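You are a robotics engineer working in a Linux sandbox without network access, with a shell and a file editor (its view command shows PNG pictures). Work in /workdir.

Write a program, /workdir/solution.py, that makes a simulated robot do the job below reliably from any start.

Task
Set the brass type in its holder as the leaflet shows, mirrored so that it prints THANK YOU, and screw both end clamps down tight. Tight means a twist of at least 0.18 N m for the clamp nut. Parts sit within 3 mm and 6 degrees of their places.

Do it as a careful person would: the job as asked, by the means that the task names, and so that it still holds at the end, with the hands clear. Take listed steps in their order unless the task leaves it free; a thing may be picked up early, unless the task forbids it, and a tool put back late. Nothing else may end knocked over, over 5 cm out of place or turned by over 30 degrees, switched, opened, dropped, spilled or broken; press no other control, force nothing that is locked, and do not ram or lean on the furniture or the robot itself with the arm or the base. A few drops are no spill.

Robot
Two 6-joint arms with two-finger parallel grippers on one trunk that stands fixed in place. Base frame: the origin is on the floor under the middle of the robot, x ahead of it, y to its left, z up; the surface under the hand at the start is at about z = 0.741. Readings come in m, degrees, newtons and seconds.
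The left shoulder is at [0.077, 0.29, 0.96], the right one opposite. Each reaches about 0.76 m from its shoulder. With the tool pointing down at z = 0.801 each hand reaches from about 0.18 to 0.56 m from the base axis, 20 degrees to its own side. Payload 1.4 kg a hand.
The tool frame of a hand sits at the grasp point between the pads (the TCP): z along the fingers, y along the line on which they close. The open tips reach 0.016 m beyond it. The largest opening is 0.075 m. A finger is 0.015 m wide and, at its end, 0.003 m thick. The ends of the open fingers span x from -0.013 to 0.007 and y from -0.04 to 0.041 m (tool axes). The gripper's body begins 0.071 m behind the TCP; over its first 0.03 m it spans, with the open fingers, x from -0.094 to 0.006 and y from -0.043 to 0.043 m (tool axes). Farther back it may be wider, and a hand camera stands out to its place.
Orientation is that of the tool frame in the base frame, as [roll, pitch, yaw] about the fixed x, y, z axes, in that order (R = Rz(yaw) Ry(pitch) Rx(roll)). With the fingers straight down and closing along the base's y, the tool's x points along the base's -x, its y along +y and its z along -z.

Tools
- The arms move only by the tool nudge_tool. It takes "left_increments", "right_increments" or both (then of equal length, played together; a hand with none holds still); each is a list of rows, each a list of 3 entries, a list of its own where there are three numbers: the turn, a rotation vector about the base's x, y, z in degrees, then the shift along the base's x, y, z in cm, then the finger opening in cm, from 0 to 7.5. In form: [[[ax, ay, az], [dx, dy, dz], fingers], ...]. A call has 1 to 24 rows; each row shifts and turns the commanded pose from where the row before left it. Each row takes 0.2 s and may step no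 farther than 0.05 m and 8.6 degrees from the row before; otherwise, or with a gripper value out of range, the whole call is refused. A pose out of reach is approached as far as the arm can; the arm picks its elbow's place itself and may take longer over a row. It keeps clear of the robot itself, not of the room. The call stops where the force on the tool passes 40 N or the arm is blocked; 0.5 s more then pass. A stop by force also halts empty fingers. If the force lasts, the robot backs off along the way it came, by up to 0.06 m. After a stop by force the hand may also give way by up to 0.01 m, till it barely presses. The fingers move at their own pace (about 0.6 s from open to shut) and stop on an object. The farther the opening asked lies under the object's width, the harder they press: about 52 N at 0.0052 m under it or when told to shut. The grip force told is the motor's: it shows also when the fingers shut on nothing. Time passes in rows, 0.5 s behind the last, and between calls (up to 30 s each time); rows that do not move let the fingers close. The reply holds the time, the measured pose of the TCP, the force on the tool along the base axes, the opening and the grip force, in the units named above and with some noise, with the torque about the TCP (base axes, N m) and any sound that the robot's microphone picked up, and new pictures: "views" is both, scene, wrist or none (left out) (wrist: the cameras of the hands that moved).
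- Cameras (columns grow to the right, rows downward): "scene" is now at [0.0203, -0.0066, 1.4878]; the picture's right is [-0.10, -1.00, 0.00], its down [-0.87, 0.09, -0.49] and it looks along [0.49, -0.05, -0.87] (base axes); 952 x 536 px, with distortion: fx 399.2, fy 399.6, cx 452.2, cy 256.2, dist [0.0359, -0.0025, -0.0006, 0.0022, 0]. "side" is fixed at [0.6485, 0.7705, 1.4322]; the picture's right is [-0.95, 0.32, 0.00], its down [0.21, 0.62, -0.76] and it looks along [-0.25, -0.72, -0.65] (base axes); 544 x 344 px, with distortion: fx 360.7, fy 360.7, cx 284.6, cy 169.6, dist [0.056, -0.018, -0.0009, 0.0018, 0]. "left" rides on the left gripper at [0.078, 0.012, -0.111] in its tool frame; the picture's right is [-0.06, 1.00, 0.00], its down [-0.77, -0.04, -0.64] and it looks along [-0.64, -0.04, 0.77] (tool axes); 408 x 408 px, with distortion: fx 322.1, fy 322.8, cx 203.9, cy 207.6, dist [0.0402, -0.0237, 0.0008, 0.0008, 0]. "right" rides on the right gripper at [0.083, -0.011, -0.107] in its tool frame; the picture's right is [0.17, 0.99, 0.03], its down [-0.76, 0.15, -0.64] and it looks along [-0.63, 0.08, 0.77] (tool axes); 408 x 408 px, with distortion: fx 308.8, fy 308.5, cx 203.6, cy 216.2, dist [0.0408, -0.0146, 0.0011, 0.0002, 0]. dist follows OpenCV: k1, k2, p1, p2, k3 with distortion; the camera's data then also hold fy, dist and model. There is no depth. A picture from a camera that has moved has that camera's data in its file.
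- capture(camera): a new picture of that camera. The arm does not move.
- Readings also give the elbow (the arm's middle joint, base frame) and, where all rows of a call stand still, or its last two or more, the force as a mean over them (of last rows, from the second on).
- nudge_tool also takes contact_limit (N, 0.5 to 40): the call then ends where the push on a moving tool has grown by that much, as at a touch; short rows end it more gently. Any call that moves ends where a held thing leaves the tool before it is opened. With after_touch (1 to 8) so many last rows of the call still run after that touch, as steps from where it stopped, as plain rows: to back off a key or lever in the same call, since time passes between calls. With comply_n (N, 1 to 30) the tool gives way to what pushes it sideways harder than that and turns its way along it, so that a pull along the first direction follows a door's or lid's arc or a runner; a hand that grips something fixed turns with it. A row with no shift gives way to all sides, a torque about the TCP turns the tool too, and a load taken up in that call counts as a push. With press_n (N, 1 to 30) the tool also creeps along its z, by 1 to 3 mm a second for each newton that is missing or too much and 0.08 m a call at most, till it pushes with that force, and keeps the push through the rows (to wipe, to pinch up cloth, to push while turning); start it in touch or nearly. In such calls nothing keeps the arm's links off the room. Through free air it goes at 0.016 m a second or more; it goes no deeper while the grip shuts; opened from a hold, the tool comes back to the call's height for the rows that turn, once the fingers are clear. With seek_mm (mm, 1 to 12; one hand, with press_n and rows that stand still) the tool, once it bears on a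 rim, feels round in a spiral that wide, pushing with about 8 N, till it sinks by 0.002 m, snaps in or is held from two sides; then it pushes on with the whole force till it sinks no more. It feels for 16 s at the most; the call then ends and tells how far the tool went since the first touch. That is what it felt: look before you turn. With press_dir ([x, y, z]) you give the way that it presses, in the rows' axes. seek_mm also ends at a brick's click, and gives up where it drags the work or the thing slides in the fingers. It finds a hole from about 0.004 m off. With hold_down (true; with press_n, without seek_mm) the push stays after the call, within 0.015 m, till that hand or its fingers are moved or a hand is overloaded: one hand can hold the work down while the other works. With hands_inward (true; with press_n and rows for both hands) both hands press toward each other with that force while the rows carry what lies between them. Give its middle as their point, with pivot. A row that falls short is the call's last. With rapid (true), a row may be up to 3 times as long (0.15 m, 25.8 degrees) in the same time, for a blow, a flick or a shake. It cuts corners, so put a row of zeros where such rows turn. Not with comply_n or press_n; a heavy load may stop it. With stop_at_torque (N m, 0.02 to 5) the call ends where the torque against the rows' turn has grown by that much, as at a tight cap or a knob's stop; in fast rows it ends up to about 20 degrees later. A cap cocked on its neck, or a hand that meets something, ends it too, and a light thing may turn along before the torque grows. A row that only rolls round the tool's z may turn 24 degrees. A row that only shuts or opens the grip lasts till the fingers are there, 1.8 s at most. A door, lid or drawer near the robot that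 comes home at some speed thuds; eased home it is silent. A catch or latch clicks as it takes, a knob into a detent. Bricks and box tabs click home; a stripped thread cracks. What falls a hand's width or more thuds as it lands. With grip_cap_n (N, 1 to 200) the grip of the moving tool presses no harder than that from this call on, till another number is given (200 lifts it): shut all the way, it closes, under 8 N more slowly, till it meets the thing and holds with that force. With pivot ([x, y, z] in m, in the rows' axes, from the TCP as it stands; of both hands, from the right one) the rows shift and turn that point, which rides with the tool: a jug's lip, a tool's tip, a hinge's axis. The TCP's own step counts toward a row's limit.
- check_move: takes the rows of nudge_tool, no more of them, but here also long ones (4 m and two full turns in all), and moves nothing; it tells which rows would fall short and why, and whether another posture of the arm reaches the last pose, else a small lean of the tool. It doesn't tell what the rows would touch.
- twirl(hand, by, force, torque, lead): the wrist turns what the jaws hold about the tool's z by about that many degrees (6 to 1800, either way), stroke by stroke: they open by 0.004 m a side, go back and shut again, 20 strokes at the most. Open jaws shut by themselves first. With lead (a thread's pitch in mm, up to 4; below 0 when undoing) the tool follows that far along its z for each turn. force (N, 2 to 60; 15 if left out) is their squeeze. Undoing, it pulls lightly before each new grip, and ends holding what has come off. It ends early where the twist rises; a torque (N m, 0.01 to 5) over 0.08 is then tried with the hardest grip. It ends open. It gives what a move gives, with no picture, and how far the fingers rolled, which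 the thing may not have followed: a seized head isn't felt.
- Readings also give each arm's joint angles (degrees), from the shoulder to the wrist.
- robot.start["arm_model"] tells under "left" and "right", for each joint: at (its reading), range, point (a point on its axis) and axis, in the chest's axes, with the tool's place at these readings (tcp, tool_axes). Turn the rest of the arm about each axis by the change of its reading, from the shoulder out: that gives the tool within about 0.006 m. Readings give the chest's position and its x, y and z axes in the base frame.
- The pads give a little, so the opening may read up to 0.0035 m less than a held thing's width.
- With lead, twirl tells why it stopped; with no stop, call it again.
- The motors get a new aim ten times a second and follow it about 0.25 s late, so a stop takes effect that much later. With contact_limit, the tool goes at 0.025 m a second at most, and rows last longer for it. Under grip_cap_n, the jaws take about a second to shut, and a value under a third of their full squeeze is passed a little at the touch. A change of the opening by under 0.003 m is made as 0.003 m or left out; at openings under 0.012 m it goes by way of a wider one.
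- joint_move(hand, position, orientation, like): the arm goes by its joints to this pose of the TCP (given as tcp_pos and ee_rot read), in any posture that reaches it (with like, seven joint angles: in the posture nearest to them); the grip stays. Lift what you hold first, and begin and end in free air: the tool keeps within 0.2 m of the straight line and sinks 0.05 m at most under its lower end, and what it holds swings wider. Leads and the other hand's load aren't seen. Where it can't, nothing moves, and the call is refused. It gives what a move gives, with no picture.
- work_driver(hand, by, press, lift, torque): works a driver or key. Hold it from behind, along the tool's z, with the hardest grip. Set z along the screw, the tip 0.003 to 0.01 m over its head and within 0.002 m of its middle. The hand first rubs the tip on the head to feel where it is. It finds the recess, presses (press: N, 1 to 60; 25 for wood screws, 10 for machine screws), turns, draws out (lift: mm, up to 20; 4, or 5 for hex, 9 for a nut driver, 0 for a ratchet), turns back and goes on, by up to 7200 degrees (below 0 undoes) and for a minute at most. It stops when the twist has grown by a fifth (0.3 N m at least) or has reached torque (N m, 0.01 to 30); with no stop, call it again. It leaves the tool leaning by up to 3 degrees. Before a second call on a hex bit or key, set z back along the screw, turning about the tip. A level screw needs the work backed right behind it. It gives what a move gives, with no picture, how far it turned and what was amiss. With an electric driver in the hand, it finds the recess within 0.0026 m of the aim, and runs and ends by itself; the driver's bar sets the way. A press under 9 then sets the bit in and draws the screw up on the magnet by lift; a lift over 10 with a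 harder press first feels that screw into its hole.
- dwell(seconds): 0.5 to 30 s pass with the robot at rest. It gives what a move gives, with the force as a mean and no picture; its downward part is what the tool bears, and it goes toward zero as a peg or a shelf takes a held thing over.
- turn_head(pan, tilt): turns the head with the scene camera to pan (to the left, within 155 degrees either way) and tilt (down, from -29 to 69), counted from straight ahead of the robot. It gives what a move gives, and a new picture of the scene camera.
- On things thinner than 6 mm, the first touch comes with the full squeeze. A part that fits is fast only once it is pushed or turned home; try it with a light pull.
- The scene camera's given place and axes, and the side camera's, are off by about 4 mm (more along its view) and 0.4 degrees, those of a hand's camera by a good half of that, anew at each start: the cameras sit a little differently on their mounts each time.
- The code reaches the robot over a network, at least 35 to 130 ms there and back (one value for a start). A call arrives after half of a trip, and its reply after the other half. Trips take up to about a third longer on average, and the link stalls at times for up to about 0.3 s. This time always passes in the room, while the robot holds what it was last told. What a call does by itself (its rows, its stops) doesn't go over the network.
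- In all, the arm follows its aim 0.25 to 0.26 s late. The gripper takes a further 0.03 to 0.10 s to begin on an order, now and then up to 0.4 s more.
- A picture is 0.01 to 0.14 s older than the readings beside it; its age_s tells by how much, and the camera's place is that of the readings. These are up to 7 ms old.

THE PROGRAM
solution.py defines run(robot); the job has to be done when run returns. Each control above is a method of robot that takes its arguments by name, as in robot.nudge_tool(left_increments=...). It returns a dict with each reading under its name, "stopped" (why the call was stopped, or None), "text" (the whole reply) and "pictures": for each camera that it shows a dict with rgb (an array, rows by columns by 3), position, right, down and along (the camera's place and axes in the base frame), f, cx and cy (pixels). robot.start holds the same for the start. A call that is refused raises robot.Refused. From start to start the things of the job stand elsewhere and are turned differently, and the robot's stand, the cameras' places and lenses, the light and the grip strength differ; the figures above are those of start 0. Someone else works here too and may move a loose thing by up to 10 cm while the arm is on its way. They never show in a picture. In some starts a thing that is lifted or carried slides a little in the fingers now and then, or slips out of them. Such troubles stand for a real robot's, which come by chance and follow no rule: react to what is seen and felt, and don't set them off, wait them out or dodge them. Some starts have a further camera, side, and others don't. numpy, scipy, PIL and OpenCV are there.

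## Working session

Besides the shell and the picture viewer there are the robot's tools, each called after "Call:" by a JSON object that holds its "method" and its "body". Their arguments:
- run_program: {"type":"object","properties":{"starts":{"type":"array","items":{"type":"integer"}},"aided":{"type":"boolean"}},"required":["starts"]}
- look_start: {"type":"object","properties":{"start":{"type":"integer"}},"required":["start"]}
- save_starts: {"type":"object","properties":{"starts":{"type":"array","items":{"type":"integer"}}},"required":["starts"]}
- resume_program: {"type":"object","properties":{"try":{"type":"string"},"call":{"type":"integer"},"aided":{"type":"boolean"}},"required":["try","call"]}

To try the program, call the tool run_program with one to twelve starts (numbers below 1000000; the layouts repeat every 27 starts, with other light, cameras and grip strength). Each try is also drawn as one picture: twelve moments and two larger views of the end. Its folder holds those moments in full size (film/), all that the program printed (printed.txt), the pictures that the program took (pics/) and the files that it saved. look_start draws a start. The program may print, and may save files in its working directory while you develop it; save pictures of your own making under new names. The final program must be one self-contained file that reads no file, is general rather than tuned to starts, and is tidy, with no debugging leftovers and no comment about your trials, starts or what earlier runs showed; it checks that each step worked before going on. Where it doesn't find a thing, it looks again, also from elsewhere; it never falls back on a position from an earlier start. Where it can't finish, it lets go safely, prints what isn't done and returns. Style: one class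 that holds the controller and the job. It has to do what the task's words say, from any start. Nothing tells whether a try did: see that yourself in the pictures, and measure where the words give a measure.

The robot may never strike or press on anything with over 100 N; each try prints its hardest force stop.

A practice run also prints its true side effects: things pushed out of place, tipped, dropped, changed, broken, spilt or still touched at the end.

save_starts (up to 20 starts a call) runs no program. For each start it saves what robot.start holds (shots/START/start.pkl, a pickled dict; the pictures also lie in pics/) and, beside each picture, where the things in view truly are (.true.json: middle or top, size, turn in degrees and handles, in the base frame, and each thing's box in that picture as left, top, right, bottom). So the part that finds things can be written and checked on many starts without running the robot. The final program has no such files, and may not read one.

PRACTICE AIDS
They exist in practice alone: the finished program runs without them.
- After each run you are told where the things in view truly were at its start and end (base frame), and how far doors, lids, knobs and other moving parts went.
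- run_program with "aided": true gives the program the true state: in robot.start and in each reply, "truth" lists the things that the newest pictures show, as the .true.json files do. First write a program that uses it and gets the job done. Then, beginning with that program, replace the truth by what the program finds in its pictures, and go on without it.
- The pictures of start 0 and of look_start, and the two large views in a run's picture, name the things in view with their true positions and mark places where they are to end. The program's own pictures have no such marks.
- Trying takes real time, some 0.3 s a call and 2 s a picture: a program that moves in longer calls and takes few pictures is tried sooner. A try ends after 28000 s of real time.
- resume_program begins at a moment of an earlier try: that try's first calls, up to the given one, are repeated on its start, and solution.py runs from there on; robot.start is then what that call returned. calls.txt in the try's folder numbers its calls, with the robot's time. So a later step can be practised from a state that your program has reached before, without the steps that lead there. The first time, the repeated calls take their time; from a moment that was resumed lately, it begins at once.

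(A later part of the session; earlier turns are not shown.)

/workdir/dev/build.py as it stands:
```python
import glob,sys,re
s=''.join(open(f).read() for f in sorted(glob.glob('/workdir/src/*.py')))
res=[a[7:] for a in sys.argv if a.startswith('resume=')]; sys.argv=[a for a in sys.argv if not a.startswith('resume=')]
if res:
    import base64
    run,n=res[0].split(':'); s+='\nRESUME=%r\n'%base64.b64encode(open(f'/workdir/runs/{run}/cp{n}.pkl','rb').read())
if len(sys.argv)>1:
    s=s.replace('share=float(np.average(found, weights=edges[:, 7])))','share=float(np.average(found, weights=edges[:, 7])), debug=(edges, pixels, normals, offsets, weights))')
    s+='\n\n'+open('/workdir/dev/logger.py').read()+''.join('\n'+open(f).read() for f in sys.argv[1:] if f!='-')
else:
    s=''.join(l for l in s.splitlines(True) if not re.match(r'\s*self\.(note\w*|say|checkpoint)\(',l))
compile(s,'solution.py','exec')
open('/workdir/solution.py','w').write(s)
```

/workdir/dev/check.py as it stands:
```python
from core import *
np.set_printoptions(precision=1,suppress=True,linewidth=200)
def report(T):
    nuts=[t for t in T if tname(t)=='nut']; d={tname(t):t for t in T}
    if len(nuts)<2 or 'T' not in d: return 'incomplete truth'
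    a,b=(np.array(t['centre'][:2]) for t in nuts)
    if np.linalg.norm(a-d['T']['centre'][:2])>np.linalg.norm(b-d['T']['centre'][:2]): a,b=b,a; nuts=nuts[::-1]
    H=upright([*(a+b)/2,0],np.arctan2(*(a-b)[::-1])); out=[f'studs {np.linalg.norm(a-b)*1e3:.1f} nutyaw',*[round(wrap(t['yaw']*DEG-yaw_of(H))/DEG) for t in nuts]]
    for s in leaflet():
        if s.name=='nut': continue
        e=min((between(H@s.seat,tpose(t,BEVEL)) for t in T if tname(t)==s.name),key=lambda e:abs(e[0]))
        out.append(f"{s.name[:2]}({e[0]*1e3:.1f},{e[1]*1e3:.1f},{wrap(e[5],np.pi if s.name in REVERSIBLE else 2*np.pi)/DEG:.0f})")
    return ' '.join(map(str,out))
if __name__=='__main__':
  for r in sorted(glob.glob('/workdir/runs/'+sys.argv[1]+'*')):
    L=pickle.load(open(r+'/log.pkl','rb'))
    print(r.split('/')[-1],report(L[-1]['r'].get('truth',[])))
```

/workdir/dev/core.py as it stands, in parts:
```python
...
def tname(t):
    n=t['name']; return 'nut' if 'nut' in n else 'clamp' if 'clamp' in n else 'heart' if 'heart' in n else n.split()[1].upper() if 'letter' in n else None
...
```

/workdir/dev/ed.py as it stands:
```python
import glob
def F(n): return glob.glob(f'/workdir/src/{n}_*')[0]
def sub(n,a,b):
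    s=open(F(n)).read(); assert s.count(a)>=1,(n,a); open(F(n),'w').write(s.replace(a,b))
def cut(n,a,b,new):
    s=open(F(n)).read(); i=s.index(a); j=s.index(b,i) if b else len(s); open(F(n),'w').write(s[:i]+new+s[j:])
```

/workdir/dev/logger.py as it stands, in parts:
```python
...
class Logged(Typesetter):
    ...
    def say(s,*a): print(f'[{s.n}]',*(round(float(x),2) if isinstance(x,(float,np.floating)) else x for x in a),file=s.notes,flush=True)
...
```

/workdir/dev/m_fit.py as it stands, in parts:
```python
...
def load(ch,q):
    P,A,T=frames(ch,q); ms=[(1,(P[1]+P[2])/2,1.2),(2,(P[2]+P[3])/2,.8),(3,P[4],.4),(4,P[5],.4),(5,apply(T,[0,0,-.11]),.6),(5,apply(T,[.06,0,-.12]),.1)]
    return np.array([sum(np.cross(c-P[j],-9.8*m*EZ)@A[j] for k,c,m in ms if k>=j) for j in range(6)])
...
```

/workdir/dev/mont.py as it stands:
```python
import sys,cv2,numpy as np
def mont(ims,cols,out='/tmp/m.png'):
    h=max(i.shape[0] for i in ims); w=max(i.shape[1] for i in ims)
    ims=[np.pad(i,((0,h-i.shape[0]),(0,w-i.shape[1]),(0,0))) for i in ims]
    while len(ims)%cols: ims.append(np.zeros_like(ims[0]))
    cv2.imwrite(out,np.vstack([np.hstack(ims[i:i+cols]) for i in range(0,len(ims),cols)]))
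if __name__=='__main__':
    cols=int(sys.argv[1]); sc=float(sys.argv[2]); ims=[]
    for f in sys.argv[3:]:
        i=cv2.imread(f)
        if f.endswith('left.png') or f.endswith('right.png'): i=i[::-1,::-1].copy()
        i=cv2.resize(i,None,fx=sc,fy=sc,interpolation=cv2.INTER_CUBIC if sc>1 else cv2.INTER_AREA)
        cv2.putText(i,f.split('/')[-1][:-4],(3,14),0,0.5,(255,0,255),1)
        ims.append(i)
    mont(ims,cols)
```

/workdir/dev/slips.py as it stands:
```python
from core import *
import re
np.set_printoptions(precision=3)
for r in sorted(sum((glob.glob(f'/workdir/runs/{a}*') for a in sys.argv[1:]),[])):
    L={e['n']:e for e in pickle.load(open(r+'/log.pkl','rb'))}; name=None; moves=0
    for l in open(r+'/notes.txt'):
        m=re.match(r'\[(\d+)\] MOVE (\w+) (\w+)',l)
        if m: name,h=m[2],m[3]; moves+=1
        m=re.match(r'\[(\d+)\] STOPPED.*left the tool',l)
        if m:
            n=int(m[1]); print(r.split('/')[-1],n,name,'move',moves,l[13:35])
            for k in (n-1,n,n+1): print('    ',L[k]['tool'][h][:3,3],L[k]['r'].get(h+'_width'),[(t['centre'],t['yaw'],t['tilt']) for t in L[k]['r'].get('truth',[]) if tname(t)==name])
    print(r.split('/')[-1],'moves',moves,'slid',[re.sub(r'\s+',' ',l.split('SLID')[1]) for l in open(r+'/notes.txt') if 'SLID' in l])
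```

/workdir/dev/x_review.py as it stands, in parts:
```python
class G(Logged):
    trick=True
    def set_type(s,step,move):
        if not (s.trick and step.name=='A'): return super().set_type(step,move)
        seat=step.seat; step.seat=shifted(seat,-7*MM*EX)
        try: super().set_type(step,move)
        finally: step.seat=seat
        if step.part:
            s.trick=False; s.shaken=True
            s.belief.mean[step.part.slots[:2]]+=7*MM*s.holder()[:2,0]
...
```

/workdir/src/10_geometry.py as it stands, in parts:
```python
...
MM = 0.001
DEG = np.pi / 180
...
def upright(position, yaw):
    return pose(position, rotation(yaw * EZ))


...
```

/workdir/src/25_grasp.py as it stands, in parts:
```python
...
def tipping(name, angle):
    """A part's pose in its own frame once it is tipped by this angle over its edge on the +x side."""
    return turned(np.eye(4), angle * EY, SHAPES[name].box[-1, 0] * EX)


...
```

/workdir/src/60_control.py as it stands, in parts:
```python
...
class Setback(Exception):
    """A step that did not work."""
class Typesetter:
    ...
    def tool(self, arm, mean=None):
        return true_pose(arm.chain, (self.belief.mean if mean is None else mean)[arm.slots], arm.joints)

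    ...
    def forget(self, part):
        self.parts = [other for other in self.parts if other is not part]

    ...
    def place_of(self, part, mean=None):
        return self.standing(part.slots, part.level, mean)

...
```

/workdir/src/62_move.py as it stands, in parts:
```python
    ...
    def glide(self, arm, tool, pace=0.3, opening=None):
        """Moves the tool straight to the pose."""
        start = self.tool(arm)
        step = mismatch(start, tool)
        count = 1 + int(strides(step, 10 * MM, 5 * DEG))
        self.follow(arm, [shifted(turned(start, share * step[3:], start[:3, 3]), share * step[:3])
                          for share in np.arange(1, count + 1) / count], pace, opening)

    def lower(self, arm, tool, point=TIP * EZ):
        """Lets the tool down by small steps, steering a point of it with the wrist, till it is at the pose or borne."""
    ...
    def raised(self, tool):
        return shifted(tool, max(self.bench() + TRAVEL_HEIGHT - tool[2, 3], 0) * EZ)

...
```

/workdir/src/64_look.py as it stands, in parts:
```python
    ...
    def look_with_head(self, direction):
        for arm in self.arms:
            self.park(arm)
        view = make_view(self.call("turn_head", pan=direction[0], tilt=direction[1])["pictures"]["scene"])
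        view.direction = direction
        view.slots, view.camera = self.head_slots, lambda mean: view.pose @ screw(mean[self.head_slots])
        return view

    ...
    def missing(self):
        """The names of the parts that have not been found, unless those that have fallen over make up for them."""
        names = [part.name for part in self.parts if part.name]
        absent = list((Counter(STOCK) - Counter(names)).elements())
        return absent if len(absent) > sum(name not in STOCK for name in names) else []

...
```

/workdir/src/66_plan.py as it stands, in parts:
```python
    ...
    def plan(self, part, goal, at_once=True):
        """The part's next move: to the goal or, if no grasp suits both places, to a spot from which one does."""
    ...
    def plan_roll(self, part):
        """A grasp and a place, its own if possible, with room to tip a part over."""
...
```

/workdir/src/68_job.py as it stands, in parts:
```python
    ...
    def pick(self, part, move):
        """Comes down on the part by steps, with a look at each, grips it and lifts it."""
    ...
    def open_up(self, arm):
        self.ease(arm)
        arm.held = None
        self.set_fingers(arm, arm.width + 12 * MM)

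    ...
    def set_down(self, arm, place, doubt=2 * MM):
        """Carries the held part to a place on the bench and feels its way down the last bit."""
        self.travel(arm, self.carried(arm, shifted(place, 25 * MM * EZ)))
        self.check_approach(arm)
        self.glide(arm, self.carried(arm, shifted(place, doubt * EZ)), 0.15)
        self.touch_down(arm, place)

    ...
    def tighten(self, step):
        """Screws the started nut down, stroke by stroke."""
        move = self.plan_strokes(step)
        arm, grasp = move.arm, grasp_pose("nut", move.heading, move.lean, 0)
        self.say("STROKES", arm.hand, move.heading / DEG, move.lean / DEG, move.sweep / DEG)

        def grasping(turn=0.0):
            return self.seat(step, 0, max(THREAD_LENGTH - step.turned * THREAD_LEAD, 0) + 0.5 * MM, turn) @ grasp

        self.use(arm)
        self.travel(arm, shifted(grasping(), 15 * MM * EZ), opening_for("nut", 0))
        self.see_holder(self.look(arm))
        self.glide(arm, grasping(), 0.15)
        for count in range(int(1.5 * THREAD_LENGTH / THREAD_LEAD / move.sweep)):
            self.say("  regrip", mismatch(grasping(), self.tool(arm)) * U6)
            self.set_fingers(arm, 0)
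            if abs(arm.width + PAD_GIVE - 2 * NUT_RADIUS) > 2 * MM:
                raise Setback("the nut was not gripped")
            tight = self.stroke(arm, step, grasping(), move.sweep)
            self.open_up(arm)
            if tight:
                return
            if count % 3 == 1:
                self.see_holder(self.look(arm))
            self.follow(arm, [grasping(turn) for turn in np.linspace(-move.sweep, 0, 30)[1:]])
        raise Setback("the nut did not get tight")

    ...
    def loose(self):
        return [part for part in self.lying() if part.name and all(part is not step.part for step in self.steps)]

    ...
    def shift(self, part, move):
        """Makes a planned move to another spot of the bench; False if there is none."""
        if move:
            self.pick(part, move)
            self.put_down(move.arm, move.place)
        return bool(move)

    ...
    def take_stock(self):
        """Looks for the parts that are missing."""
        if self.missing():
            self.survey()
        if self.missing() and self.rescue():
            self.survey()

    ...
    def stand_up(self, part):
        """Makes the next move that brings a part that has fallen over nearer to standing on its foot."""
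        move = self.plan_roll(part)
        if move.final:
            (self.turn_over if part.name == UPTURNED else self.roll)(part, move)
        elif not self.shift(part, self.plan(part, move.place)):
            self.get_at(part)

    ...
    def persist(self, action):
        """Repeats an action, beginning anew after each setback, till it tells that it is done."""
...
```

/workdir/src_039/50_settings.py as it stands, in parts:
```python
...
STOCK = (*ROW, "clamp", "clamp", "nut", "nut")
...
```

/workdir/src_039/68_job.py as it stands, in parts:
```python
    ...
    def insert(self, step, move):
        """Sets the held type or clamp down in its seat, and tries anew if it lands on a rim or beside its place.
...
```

```bash
cd /workdir; ls runs | grep -E "start(22|49|76|103)$"; cd dev; for r in $(ls ../runs | grep -E "start(22|49|76|103)$"); do python3 check.py $r | cut -c1-60; grep TIGHT ../runs/$r/notes.txt; done; grep -h -B1 TIGHT ../runs/047*/notes.txt | grep -v "^--" | paste - - | cut -c1-110; grep -h regrip ../runs/04[67]*/notes.txt | sed 's/.*regrip \[//; s/\]//' | awk '{print int($3+100.5)-100}' | sort -n | uniq -c
```

```text
037_start49
038_start49
037_start49 studs 239.7 nutyaw -70 141 cl(-0.5,0.3,1) T(-0.1
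[253] TIGHT 1982.87 [19. 21. 22. 24. 29. 30. 38. 48.]
[1030] TIGHT 1987.86 [14. 24. 25. 33. 37. 35.]
038_start49 studs 422.4 nutyaw -7 -156 cl(200.6,-340.6,-92) 
[247]    twist 1975.36 3.04 39.0	[247] TIGHT 1972.32 [16. 37. 39.]
[1068]    twist 1984.11 3.7 45.0	[1068] TIGHT 1980.41 [27. 42. 45.]
[227]    twist 1980.22 3.59 40.0	[227] TIGHT 1976.63 [31. 38. 40.]
[978]    twist 1997.18 3.3 37.0	[978] TIGHT 1993.89 [16. 23. 34. 28. 25. 12. 27. 38. 37.]
[263]    twist 1978.88 3.22 51.0	[263] TIGHT 1975.66 [19. 26. 30. 42. 51.]
[1397]    twist 1984.73 3.25 46.0	[1397] TIGHT 1981.48 [22. 40. 46.]
[289]    twist 1978.35 2.86 50.0	[289] TIGHT 1975.49 [18. 29. 35. 50.]
[1226]    twist 1982.61 2.84 38.0	[1226] TIGHT 1979.77 [10. 14. 15. 26. 27. 35. 38.]
[387]    twist 1993.66 3.49 48.0	[387] TIGHT 1990.17 [30. 41. 48.]
[1258]    twist 1983.47 4.31 54.0	[1258] TIGHT 1979.16 [22. 44. 54.]
[224]    twist 2001.65 2.76 45.0	[224] TIGHT 1998.89 [29. 40. 45.]
[1036]    twist 1993.9 3.12 48.0	[1036] TIGHT 1990.78 [21. 31. 21. 19. 12. 18. 30. 37. 48.]
[260]    twist 1982.95 2.75 44.0	[260] TIGHT 1980.2 [16. 27. 28. 36. 44.]
[1060]    twist 2005.06 2.82 41.0	[1060] TIGHT 2002.23 [25. 29. 18. 23. 27. 38. 41.]
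[275]    twist 1986.42 3.35 41.0	[275] TIGHT 1983.07 [12. 17. 22. 23. 27. 30. 36. 41.]
[1078]    twist 1937.02 3.11 38.0	[1078] TIGHT 1933.91 [17. 34. 38.]
[230]    twist 1987.79 3.2 44.0	[230] TIGHT 1984.59 [28. 37. 44.]
[1055]    twist 1990.28 2.32 35.0	[1055] TIGHT 1987.96 [27. 38. 35.]
[260]    twist 2005.7 3.58 57.0	[260] TIGHT 2002.12 [44. 57.]
[1259]    twist 1988.71 3.82 48.0	[1259] TIGHT 1984.89 [25. 46. 48.]
[257]    twist 1987.86 3.04 41.0	[257] TIGHT 1984.82 [17. 21. 19. 25. 28. 37. 41.]
[1214]    twist 1989.61 3.46 42.0	[1214] TIGHT 1986.15 [12. 21. 27. 23. 16. 16. 27. 28. 38. 42.]
      1 -4
      1 -3
     13 -2
     49 -1
    105 0
    116 1
     72 2
     26 3
     10 4
      1 6
```

```bash
cd /workdir/dev; python3 - <<'E'
from ed import *
sub(68,'''            self.say("  regrip",''','''            if self.tool(arm)[2, 3] > grasping()[2, 3] + 3 * MM:
                self.lower(arm, grasping())
            self.say("  regrip",''')
open('x_nut.py','w').write('''class G(Logged):
    def work(s):
        for k in range(4):
            s.persist(lambda: s.take_stock() or True)
            s.say('STOCK',[(p.name,s.place_of(p)[:2,3]*1e3) for p in s.parts if p.name and 'nut' in p.name],s.missing())
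            if not s.missing(): break
        s.persist(s.stand_back); s.look_with_head((0,58))
JOB=G
''')
E
cd ..; python3 dev/build.py dev/x_nut.py resume=047_start1013:120
```

```text
(no output)
```

Call:
{"method": "resume_program", "body": {"try": "047_start1013", "call": 120, "aided": true}}

```text
start 1013: the program ran to its end; ended at 397 s after 128 calls; force stops 0; side effects: type nut on the floor; picture: runs/048_start1013/film.png
truly, at the start (base frame, m): letter t type middle [0.638, 0.343, 0.755], turned 99.0 degrees; letter h type middle [0.327, -0.001, 0.755], turned -42.0 degrees; letter a type middle [0.539, -0.058, 0.755], turned 46.0 degrees; letter n type middle [0.604, 0.104, 0.755], turned -154.0 degrees; letter k type middle [0.548, 0.059, 0.755], turned 167.0 degrees; heart type middle [0.389, 0.027, 0.755], turned 174.0 degrees; letter y type middle [0.593, -0.346, 0.755], turned 155.0 degrees; letter o type middle [0.456, 0.367, 0.755], turned -98.0 degrees; letter u type middle [0.315, -0.068, 0.755], turned -1.0 degrees; end clamp middle [0.431, -0.236, 0.749], turned 74.0 degrees; end clamp middle [0.523, 0.17, 0.749], turned -61.0 degrees; clamp nut middle [0.316, 0.14, 0.75], turned 100.0 degrees; clamp nut middle [0.417, -0.303, 0.75], turned 4.0 degrees; proof card middle [0.728, -0.236, 0.85], turned -93.0 degrees
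truly, at the end (base frame, m): letter t type middle [0.638, 0.343, 0.755], turned 99.0 degrees; letter h type middle [0.327, -0.001, 0.755], turned -42.0 degrees; letter a type middle [0.539, -0.058, 0.755], turned 46.0 degrees; letter n type middle [0.604, 0.104, 0.755], turned -154.0 degrees; letter k type middle [0.548, 0.059, 0.755], turned 167.0 degrees; heart type middle [0.389, 0.027, 0.755], turned 174.0 degrees; letter y type middle [0.593, -0.346, 0.755], turned 155.0 degrees; letter o type middle [0.456, 0.367, 0.755], turned -98.0 degrees; letter u type middle [0.315, -0.068, 0.755], turned -1.0 degrees; end clamp middle [0.431, -0.236, 0.749], turned 74.0 degrees; end clamp middle [0.449, -0.042, 0.761], turned -93.0 degrees; clamp nut middle [0.316, 0.14, 0.75], turned 100.0 degrees; clamp nut middle [-2.333, -2.044, 0.017], turned -158.0 degrees
Setback: stopped in row 6 (right hand): the held thing left the tool; the commanded pose is now the measured one
calls 248 pics 72 t 397 real 215 cpu 20
```

```bash
cd /workdir; grep -v "mount\|fit holder" runs/048_start1013/notes.txt | cut -c1-170 | head -40; cd dev; python3 slips.py 048 047_start1013; grep -n "def eased" -A16 ../src/40_arm.py
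```

```text
[120] CHECKPOINT <lambda> nut
[129]    recognise [ 450. -276.] []
[131]    recognise [ 450. -276.] []
[133]    recognise [ 450. -276.] []
[141]    recognise [ 698. -550.] []
[143]    recognise [ 698. -550.] []
[145]    recognise [ 698. -550.] []
[147]    recognise [ 734. -580.] []
[153] RESCUE [ 450.  -274.   753.5] 0.0
[153] MOVE fallen part right 345.0 15.0 0.0 False 3.34
[158]      lower [-1.  -1.   7.2] [-0.4  0.9  0.  -0.1  0.2 -0.3]
[159]      lower [-2.7 -1.1  3.8] [-0.3  0.6 -0.  -0.4 -0.3 -0.3]
[160]      lower [-0.8 -1.   3.7] [-0.2  0.8 -0.  -0.4 -0.3 -0.2]
[161]      lower [-1.8 -0.6  1.6] [-0.2  0.8 -0.1 -0.5 -0.4 -0.2]
[162]      lower [-0.8 -0.5  0.2] [-0.2  0.7  0.  -0.6 -0.5 -0.2]
[162]   grasp error [ 0.4 -0.8 -0.4 -0.3  0.3 -0.1]
[163]   width 11.4 25.4
[164]     fit grip 0.00 0 [0. 0. 0. 0. 0. 0.]
[164]   moved by closing [ 0.1  0.4 -0.   0.5 -0.1 -0. ]
[166] STOPPED stopped in row 6 (right hand): the held thing left the tool; the commanded pose is now the measured one
[166] SETBACK stopped in row 6 (right hand): the held thing left the tool; the commanded pose is now the measured one
[166] CHECKPOINT <lambda> nut
[167] TEXT heard: thud, thud
[168] TEXT heard: thud
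[178]    recognise [ 698. -550.] []
[180]    recognise [ 698. -550.] []
[182]    recognise [ 698. -550.] []
[184]    recognise [ 736. -580.] []
[190] STOCK [('nut', array([320.1, 139.2]))] ['nut']
[190] CHECKPOINT <lambda> nut
[197]    recognise [ 698. -550.] []
[199]    recognise [ 698. -550.] []
[201]    recognise [ 698. -550.] []
[203]    recognise [ 736. -580.] []
[209] STOCK [('nut', array([320.1, 139.2]))] ['nut']
[209] CHECKPOINT <lambda> nut
[216]    recognise [ 698. -550.] []
[218]    recognise [ 698. -550.] []
[220]    recognise [ 698. -550.] []
[222]    recognise [ 736. -580.] []
047_start1013 120 nut move 2  stopped in row 5 (rig
     [ 0.423 -0.305  0.826] 0.0242 [([0.316, 0.14, 0.75], 100.0, 0), ([0.417, -0.303, 0.812], 3.0, 1)]
     [ 0.451 -0.221  0.83 ] 0.0 [([0.316, 0.14, 0.75], 100.0, 0), ([0.44, -0.271, 0.757], 29.0, 90)]
     [ 0.451 -0.221  0.829] 0.0 [([0.316, 0.14, 0.75], 100.0, 0), ([0.44, -0.271, 0.757], 29.0, 90)]
047_start1013 197 nut move 3  stopped in row 10 (ri
     [0.318 0.135 0.821] 0.0242 [([0.314, 0.137, 0.81], 101.0, 1), ([0.44, -0.271, 0.757], 29.0, 90)]
     [0.414 0.017 0.827] 0.0 [([0.319, 0.04, 0.757], -15.0, 75), ([0.44, -0.271, 0.757], 29.0, 90)]
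     [0.413 0.017 0.826] 0.0 [([0.173, 0.02, 0.757], -175.0, 90), ([0.44, -0.271, 0.757], 29.0, 90)]
047_start1013 moves 3 slid []
048_start1013 166 fallen move 1  stopped in row 6 (rig
107:def eased(chain, path, pace):
108-    """Joint angles, a row apart, that start and end gently along a path of joint angles."""
109-    path = np.array(path)
110-    rows = np.maximum(strides(steps_along(chain, path), 34 * MM, 6.8 * DEG),
111-                      np.abs(np.diff(path, axis=0)).max(1) / (7.5 * DEG)) / pace
112-    marks = np.r_[0, np.cumsum(rows + 1e-9)]
113-    ramp = np.arange(1, np.ceil(marks[-1] + 1.6) + 1)
114-    speeds = np.minimum(ramp, ramp[::-1]).clip(0, 2.5)
115-    reached = np.cumsum(speeds) / speeds.sum() * marks[-1]
116-    return list(np.transpose([np.interp(reached, marks, column) for column in path.T]))
117-
118-
119-def stand_of(chain, errors, elbow):
120-    """How the arm's stand seems displaced at this reading of the elbow; a big shift fades as the arm stretches."""
121-    fading = errors[STRETCH] - errors[SHIFT] * np.linalg.norm(errors[SHIFT]) / (20 * MM)
122-    shift = errors[SHIFT] + fading / (1 + (elbow / (35 * DEG)) ** 4)
123-    return shifted(turned(np.eye(4), [*errors[TILT], 0], chain.points[0]), shift)Traceback (most recent call last):
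  File "/workdir/dev/slips.py", line 12, in <module>
    for k in (n-1,n,n+1): print('    ',L[k]['tool'][h][:3,3],L[k]['r'].get(h+'_width'),[(t['centre'],t['yaw'],t['tilt']) for t in L[k]['r'].get('truth',[]) if tname(t)==name])
                                       ~~~~~~~~~~~~^^^
KeyError: 'part'
```

```bash
cd /workdir/dev; cat > /tmp/t2.py <<'E'
import sys; sys.path.insert(0,'/workdir/dev')
from core import *
np.set_printoptions(precision=3)
for r,n,h in [('034_start40',195,'right'),('038_start33',69,'right'),('039_start68',119,'right'),('040_start47',341,'right'),('040_start58',345,'right'),('040_start58',628,'right'),('042_start39',1140,'left'),('047_start1013',120,'right'),('047_start1013',197,'right'),('048_start1013',166,'right')]:
    L={e['n']:e for e in pickle.load(open(f'/workdir/runs/{r}/log.pkl','rb'))}
    N=lambda k:[t for t in L[k]['r'].get('truth',[]) if tname(t)=='nut']
    print(r,n,'tool',L[n-1]['tool'][h][:3,3],'->',L[n]['tool'][h][:3,3])
    for k in (n-1,n,n+1,n+3,n+8): print('   ',k,[(t['centre'],t['tilt']) for t in N(k)])
E
python3 /tmp/t2.py
```

```text
034_start40 195 tool [ 0.348 -0.022  0.749] -> [ 0.35  -0.021  0.786]
    194 [([0.52, -0.293, 0.738], 0), ([0.349, -0.019, 0.738], 1)]
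    195 [([0.52, -0.293, 0.738], 0), ([0.343, -0.022, 0.738], 0)]
    196 [([0.52, -0.293, 0.738], 0), ([0.343, -0.022, 0.738], 0)]
    198 [([0.52, -0.293, 0.738], 0), ([0.343, -0.022, 0.738], 0)]
    203 [([0.52, -0.293, 0.738], 0), ([0.343, -0.022, 0.738], 0)]
038_start33 69 tool [ 0.69  -0.099  0.749] -> [ 0.689 -0.098  0.81 ]
    68 [([0.501, -0.135, 0.74], 0), ([0.697, -0.097, 0.741], 1)]
    69 [([0.501, -0.135, 0.74], 0), ([0.686, -0.054, 0.74], 180)]
    70 [([0.501, -0.135, 0.74], 0), ([0.686, -0.054, 0.74], 180)]
    72 [([0.501, -0.135, 0.74], 0), ([0.686, -0.054, 0.74], 180)]
    77 [([0.501, -0.135, 0.74], 0), ([0.686, -0.054, 0.74], 180)]
039_start68 119 tool [ 0.417 -0.306  0.76 ] -> [ 0.416 -0.306  0.824]
    118 [([0.316, 0.14, 0.75], 0), ([0.416, -0.303, 0.75], 1)]
    119 [([0.316, 0.14, 0.75], 0), ([0.341, -0.344, 0.75], 0)]
    120 [([0.316, 0.14, 0.75], 0), ([0.341, -0.344, 0.75], 0)]
    122 [([0.316, 0.14, 0.75], 0), ([0.341, -0.344, 0.75], 0)]
    127 [([0.316, 0.14, 0.75], 0), ([0.341, -0.344, 0.75], 0)]
040_start47 341 tool [ 0.398 -0.212  0.751] -> [ 0.398 -0.211  0.796]
    340 [([0.494, -0.18, 0.737], 0), ([0.399, -0.218, 0.737], 0)]
    341 []
    342 []
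    344 []
    349 []
040_start58 345 tool [0.375 0.006 0.751] -> [0.376 0.008 0.811]
    344 [([0.379, 0.003, 0.737], 0), ([0.538, -0.162, 0.737], 0)]
    345 [([0.351, -0.029, 0.737], 180), ([0.538, -0.162, 0.737], 0)]
    346 [([0.351, -0.029, 0.737], 180), ([0.538, -0.162, 0.737], 0)]
    348 [([0.351, -0.029, 0.737], 180), ([0.538, -0.162, 0.737], 0)]
    353 [([0.351, -0.029, 0.737], 180), ([0.538, -0.162, 0.737], 0)]
040_start58 628 tool [0.372 0.004 0.752] -> [0.372 0.003 0.797]
    627 [([0.376, -0.001, 0.737], 180), ([0.538, -0.162, 0.737], 0)]
    628 [([0.376, -0.005, 0.744], 90), ([0.538, -0.162, 0.737], 0)]
    629 [([0.376, -0.005, 0.744], 90), ([0.538, -0.162, 0.737], 0)]
    631 [([0.376, -0.005, 0.744], 90), ([0.538, -0.162, 0.737], 0)]
    636 [([0.376, -0.005, 0.744], 90), ([0.538, -0.162, 0.737], 0)]
042_start39 1140 tool [0.481 0.374 0.761] -> [0.482 0.374 0.807]
    1139 [([0.486, 0.373, 0.743], 0), ([0.534, -0.104, 0.766], 0)]
    1140 [([0.491, 0.378, 0.743], 0), ([0.534, -0.104, 0.766], 0)]
    1141 [([0.491, 0.378, 0.743], 0), ([0.534, -0.104, 0.766], 0)]
    1143 [([0.491, 0.378, 0.743], 0), ([0.534, -0.104, 0.766], 0)]
    1148 [([0.491, 0.378, 0.743], 0), ([0.534, -0.104, 0.766], 0)]
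047_start1013 120 tool [ 0.423 -0.305  0.826] -> [ 0.451 -0.221  0.83 ]
    119 [([0.316, 0.14, 0.75], 0), ([0.417, -0.303, 0.812], 1)]
    120 [([0.316, 0.14, 0.75], 0), ([0.44, -0.271, 0.757], 90)]
    121 [([0.316, 0.14, 0.75], 0), ([0.44, -0.271, 0.757], 90)]
    123 [([0.316, 0.14, 0.75], 0), ([0.44, -0.271, 0.757], 90)]
    128 [([0.316, 0.14, 0.75], 0), ([0.44, -0.271, 0.757], 90)]
047_start1013 197 tool [0.318 0.135 0.821] -> [0.414 0.017 0.827]
    196 [([0.314, 0.137, 0.81], 1), ([0.44, -0.271, 0.757], 90)]
    197 [([0.319, 0.04, 0.757], 75), ([0.44, -0.271, 0.757], 90)]
    198 [([0.173, 0.02, 0.757], 90), ([0.44, -0.271, 0.757], 90)]
    200 [([0.852, -0.006, 0.018], 117), ([0.44, -0.271, 0.757], 90)]
    205 [([0.811, -0.236, 0.017], 90), ([0.44, -0.271, 0.757], 90)]
048_start1013 166 tool [ 0.447 -0.275  0.824] -> [ 0.423 -0.193  0.826]
    165 [([0.316, 0.14, 0.75], 0), ([0.433, -0.273, 0.817], 91)]
    166 [([0.316, 0.14, 0.75], 0), ([0.23, -0.232, 0.757], 90)]
    167 [([0.316, 0.14, 0.75], 0), ([-0.048, -0.277, 0.018], 107)]
    169 [([0.316, 0.14, 0.75], 0), ([-1.539, -1.613, 0.017], 90)]
    174 [([0.316, 0.14, 0.75], 0), ([-2.333, -2.044, 0.017], 89)]
```

```bash
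cd /workdir/dev; cat > x_nut.py <<'E'
class G(Logged):
    def onrim(s):
        nut=[p for p in s.loose() if p.name=='nut'][0]
        move=s.plan_roll(nut); arm=move.arm
        if not move.final:
            s.shift(nut,s.plan(nut,move.place)); return False
        s.pick(nut,move)
        place=s.place_of(nut)@upright(0,move.heading)
        s.set_down(arm,place@tipping('nut',85*DEG)@upright(0,-move.heading)); s.open_up(arm)
        s.glide(arm,s.raised(s.tool(arm))); s.forget(nut); return True
    def mend(s):
        s.take_stock()
        s.say('STOCK',[(p.name,s.place_of(p)[:2,3]*1e3) for p in s.parts if p.name and 'nut' in p.name],s.missing(),[(t['centre'],t['tilt']) for t in s.truth if tname(t)=='nut'])
        if s.missing(): raise Setback('missing')
        odd=[p for p in s.loose() if p.name not in STOCK]
        if odd: s.stand_up(odd[0])
        return not odd
    def work(s):
        s.persist(s.prepare); s.take_stock()
        for k in range(3):
            s.persist(s.onrim); s.say('ONRIM',[(t['centre'],t['tilt']) for t in s.log[-1]['r']['truth'] if tname(t)=='nut']); print(s.persist(s.mend))
        s.persist(s.stand_back); s.look_with_head((0,58))
JOB=G
E
cd ..; python3 dev/build.py dev/x_nut.py
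```

```text
(no output)
```

Call:
{"method": "run_program", "body": {"starts": [1012,1014,1018,1022], "aided": true}}

```text
start 1012: the program ran to its end; ended at 783 s after 481 calls; force stops 0; side effects: none; picture: runs/049_start1012/film.png
truly, at the start (base frame, m): letter t type middle [0.551, -0.04, 0.743], turned -19.0 degrees; letter h type middle [0.582, 0.216, 0.743], turned 169.0 degrees; letter a type middle [0.59, -0.289, 0.743], turned -13.0 degrees; letter n type middle [0.537, -0.138, 0.743], turned 17.0 degrees; letter k type middle [0.557, 0.136, 0.743], turned 25.0 degrees; heart type middle [0.534, 0.076, 0.743], turned 13.0 degrees; letter y type middle [0.328, -0.075, 0.743], turned 80.0 degrees; letter o type middle [0.574, -0.005, 0.743], turned 24.0 degrees; letter u type middle [0.32, 0.031, 0.743], turned 95.0 degrees; end clamp middle [0.593, -0.104, 0.737], turned 25.0 degrees; end clamp middle [0.431, 0.302, 0.737], turned -125.0 degrees; clamp nut middle [0.52, -0.293, 0.738], turned -168.0 degrees; clamp nut middle [0.349, -0.019, 0.738], turned 49.0 degrees
truly, at the end (base frame, m): letter t type middle [0.551, -0.04, 0.743], turned -19.0 degrees; letter h type middle [0.582, 0.216, 0.743], turned 169.0 degrees; letter a type middle [0.59, -0.289, 0.743], turned -13.0 degrees; letter n type middle [0.538, -0.137, 0.743], turned 17.0 degrees; letter k type middle [0.557, 0.136, 0.743], turned 25.0 degrees; heart type middle [0.534, 0.076, 0.743], turned 13.0 degrees; letter y type middle [0.328, -0.075, 0.743], turned 80.0 degrees; letter o type middle [0.574, -0.005, 0.743], turned 24.0 degrees; letter u type middle [0.322, 0.035, 0.743], turned 95.0 degrees; end clamp middle [0.593, -0.104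, 0.737], turned 25.0 degrees; end clamp middle [0.431, 0.302, 0.737], turned -125.0 degrees; clamp nut middle [0.404, -0.211, 0.738], turned 33.0 degrees; clamp nut middle [0.368, -0.034, 0.738], turned 64.0 degrees; glitter jar middle [0.627, -0.559, 0.753], turned -150.0 degrees
Setback: the nut (upturned) was not gripped
True
True
Setback: missing
True
calls 481 pics 134 t 783 real 803 cpu 49

start 1014: the program ran to its end; ended at 3037 s after 1735 calls; force stops 0; side effects: none; picture: runs/049_start1014/film.png
truly, at the start (base frame, m): letter t type middle [0.504, 0.357, 0.752], turned 118.0 degrees; letter h type middle [0.531, -0.263, 0.752], turned -51.0 degrees; letter a type middle [0.569, 0.316, 0.752], turned -42.0 degrees; letter n type middle [0.604, 0.073, 0.752], turned 148.0 degrees; letter k type middle [0.496, 0.056, 0.752], turned -59.0 degrees; heart type middle [0.567, 0.043, 0.752], turned -53.0 degrees; letter y type middle [0.515, 0.137, 0.752], turned -135.0 degrees; letter o type middle [0.452, -0.166, 0.752], turned 132.0 degrees; letter u type middle [0.377, -0.046, 0.752], turned 16.0 degrees; end clamp middle [0.36, 0.097, 0.746], turned -135.0 degrees; end clamp middle [0.492, 0.257, 0.746], turned 67.0 degrees; clamp nut middle [0.513, -0.033, 0.746], turned 70.0 degrees; clamp nut middle [0.324, -0.183, 0.746], turned -83.0 degrees; leaflet middle [0.752, 0.278, 0.873], turned -89.0 degrees
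truly, at the end (base frame, m): letter t type middle [0.504, 0.357, 0.752], turned 118.0 degrees; letter h type middle [0.531, -0.263, 0.752], turned -51.0 degrees; letter a type middle [0.569, 0.316, 0.752], turned -42.0 degrees; letter n type middle [0.604, 0.073, 0.752], turned 148.0 degrees; letter k type middle [0.496, 0.056, 0.752], turned -59.0 degrees; heart type middle [0.567, 0.043, 0.752], turned -53.0 degrees; letter y type middle [0.515, 0.137, 0.752], turned -135.0 degrees; letter o type middle [0.452, -0.166, 0.752], turned 132.0 degrees; letter u type middle [0.377, -0.046, 0.752], turned 16.0 degrees; end clamp middle [0.36, 0.097, 0.746], turned -135.0 degrees; end clamp middle [0.492, 0.257, 0.746], turned 67.0 degrees; clamp nut middle [0.326, 0.022, 0.746], turned 79.0 degrees; clamp nut middle [0.284, -0.023, 0.746], turned -36.0 degrees
Setback: missing
Setback: missing
Setback: missing
Setback: missing
Setback: missing
Setback: missing
Setback: missing
Setback: missing
False
Setback: the fallen part was not gripped
Setback: missing
Setback: missing
True
True
calls 1735 pics 688 t 3037 real 2697 cpu 221

start 1018: the program ran to its end; ended at 749 s after 456 calls; force stops 0; side effects: none; picture: runs/049_start1018/film.png
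truly, at the start (base frame, m): letter t type middle [0.516, -0.186, 0.758], turned -96.0 degrees; letter h type middle [0.568, 0.42, 0.758], turned 157.0 degrees; letter a type middle [0.523, 0.33, 0.758], turned -74.0 degrees; letter n type middle [0.405, 0.328, 0.758], turned 40.0 degrees; letter k type middle [0.623, -0.06, 0.758], turned 69.0 degrees; heart type middle [0.393, 0.145, 0.758], turned 166.0 degrees; letter y type middle [0.408, 0.034, 0.758], turned 151.0 degrees; letter o type middle [0.612, 0.012, 0.758], turned 138.0 degrees; letter u type middle [0.538, -0.095, 0.758], turned 150.0 degrees; end clamp middle [0.359, -0.141, 0.752], turned -96.0 degrees; end clamp middle [0.624, 0.397, 0.752], turned 50.0 degrees; clamp nut middle [0.553, 0.132, 0.753], turned -99.0 degrees; clamp nut middle [0.438, -0.067, 0.753], turned 13.0 degrees
truly, at the end (base frame, m): letter t type middle [0.516, -0.186, 0.758], turned -96.0 degrees; letter h type middle [0.568, 0.42, 0.758], turned 157.0 degrees; letter a type middle [0.523, 0.33, 0.758], turned -74.0 degrees; letter n type middle [0.405, 0.328, 0.758], turned 40.0 degrees; letter k type middle [0.623, -0.06, 0.758], turned 69.0 degrees; heart type middle [0.393, 0.145, 0.758], turned 166.0 degrees; letter y type middle [0.408, 0.034, 0.758], turned 151.0 degrees; letter o type middle [0.612, 0.012, 0.758], turned 138.0 degrees; letter u type middle [0.538, -0.095, 0.758], turned 150.0 degrees; end clamp middle [0.359, -0.141, 0.752], turned -96.0 degrees; end clamp middle [0.624, 0.397, 0.752], turned 50.0 degrees; clamp nut middle [0.404, -0.059, 0.753], turned -68.0 degrees; clamp nut middle [0.318, 0.027, 0.753], turned -13.0 degrees
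True
Setback: the nut (upturned) was not gripped
True
True
calls 456 pics 137 t 749 real 767 cpu 49

start 1022: the program ran to its end; ended at 1251 s after 707 calls; force stops 0; side effects: none; picture: runs/049_start1022/film.png
truly, at the start (base frame, m): letter t type middle [0.375, 0.173, 0.742], turned 96.0 degrees; letter h type middle [0.548, -0.246, 0.742], turned -71.0 degrees; letter a type middle [0.577, 0.301, 0.742], turned -83.0 degrees; letter n type middle [0.551, 0.078, 0.742], turned 105.0 degrees; letter k type middle [0.371, 0.1, 0.742], turned 180.0 degrees; heart type middle [0.58, -0.174, 0.742], turned 165.0 degrees; letter y type middle [0.62, 0.081, 0.742], turned -7.0 degrees; letter o type middle [0.641, -0.249, 0.742], turned -142.0 degrees; letter u type middle [0.614, 0.165, 0.742], turned -112.0 degrees; end clamp middle [0.619, -0.324, 0.736], turned -119.0 degrees; end clamp middle [0.454, 0.33, 0.736], turned -12.0 degrees; clamp nut middle [0.39, 0.006, 0.736], turned 145.0 degrees; clamp nut middle [0.375, -0.18, 0.736], turned -27.0 degrees; glitter jar middle [0.695, -0.521, 0.751], turned -93.0 degrees
truly, at the end (base frame, m): letter t type middle [0.375, 0.173, 0.742], turned 96.0 degrees; letter h type middle [0.548, -0.246, 0.742], turned -71.0 degrees; letter a type middle [0.577, 0.301, 0.742], turned -83.0 degrees; letter n type middle [0.551, 0.078, 0.742], turned 105.0 degrees; letter k type middle [0.371, 0.1, 0.742], turned 180.0 degrees; heart type middle [0.58, -0.174, 0.742], turned 165.0 degrees; letter y type middle [0.62, 0.081, 0.742], turned -7.0 degrees; letter o type middle [0.641, -0.249, 0.742], turned -142.0 degrees; letter u type middle [0.614, 0.165, 0.742], turned -112.0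 degrees; end clamp middle [0.619, -0.324, 0.736], turned -119.0 degrees; end clamp middle [0.454, 0.33, 0.736], turned -12.0 degrees; clamp nut middle [0.377, 0.018, 0.743], turned -136.0 degrees; clamp nut middle [0.299, 0.019, 0.736], turned -59.0 degrees
True
Setback: missing
Setback: missing
Setback: missing
Setback: missing
Setback: missing
Setback: missing
Setback: missing
Setback: missing
False
Setback: missing
Setback: missing
Setback: missing
Setback: missing
Setback: missing
Setback: missing
Setback: missing
Setback: missing
False
calls 707 pics 328 t 1251 real 1211 cpu 96
```

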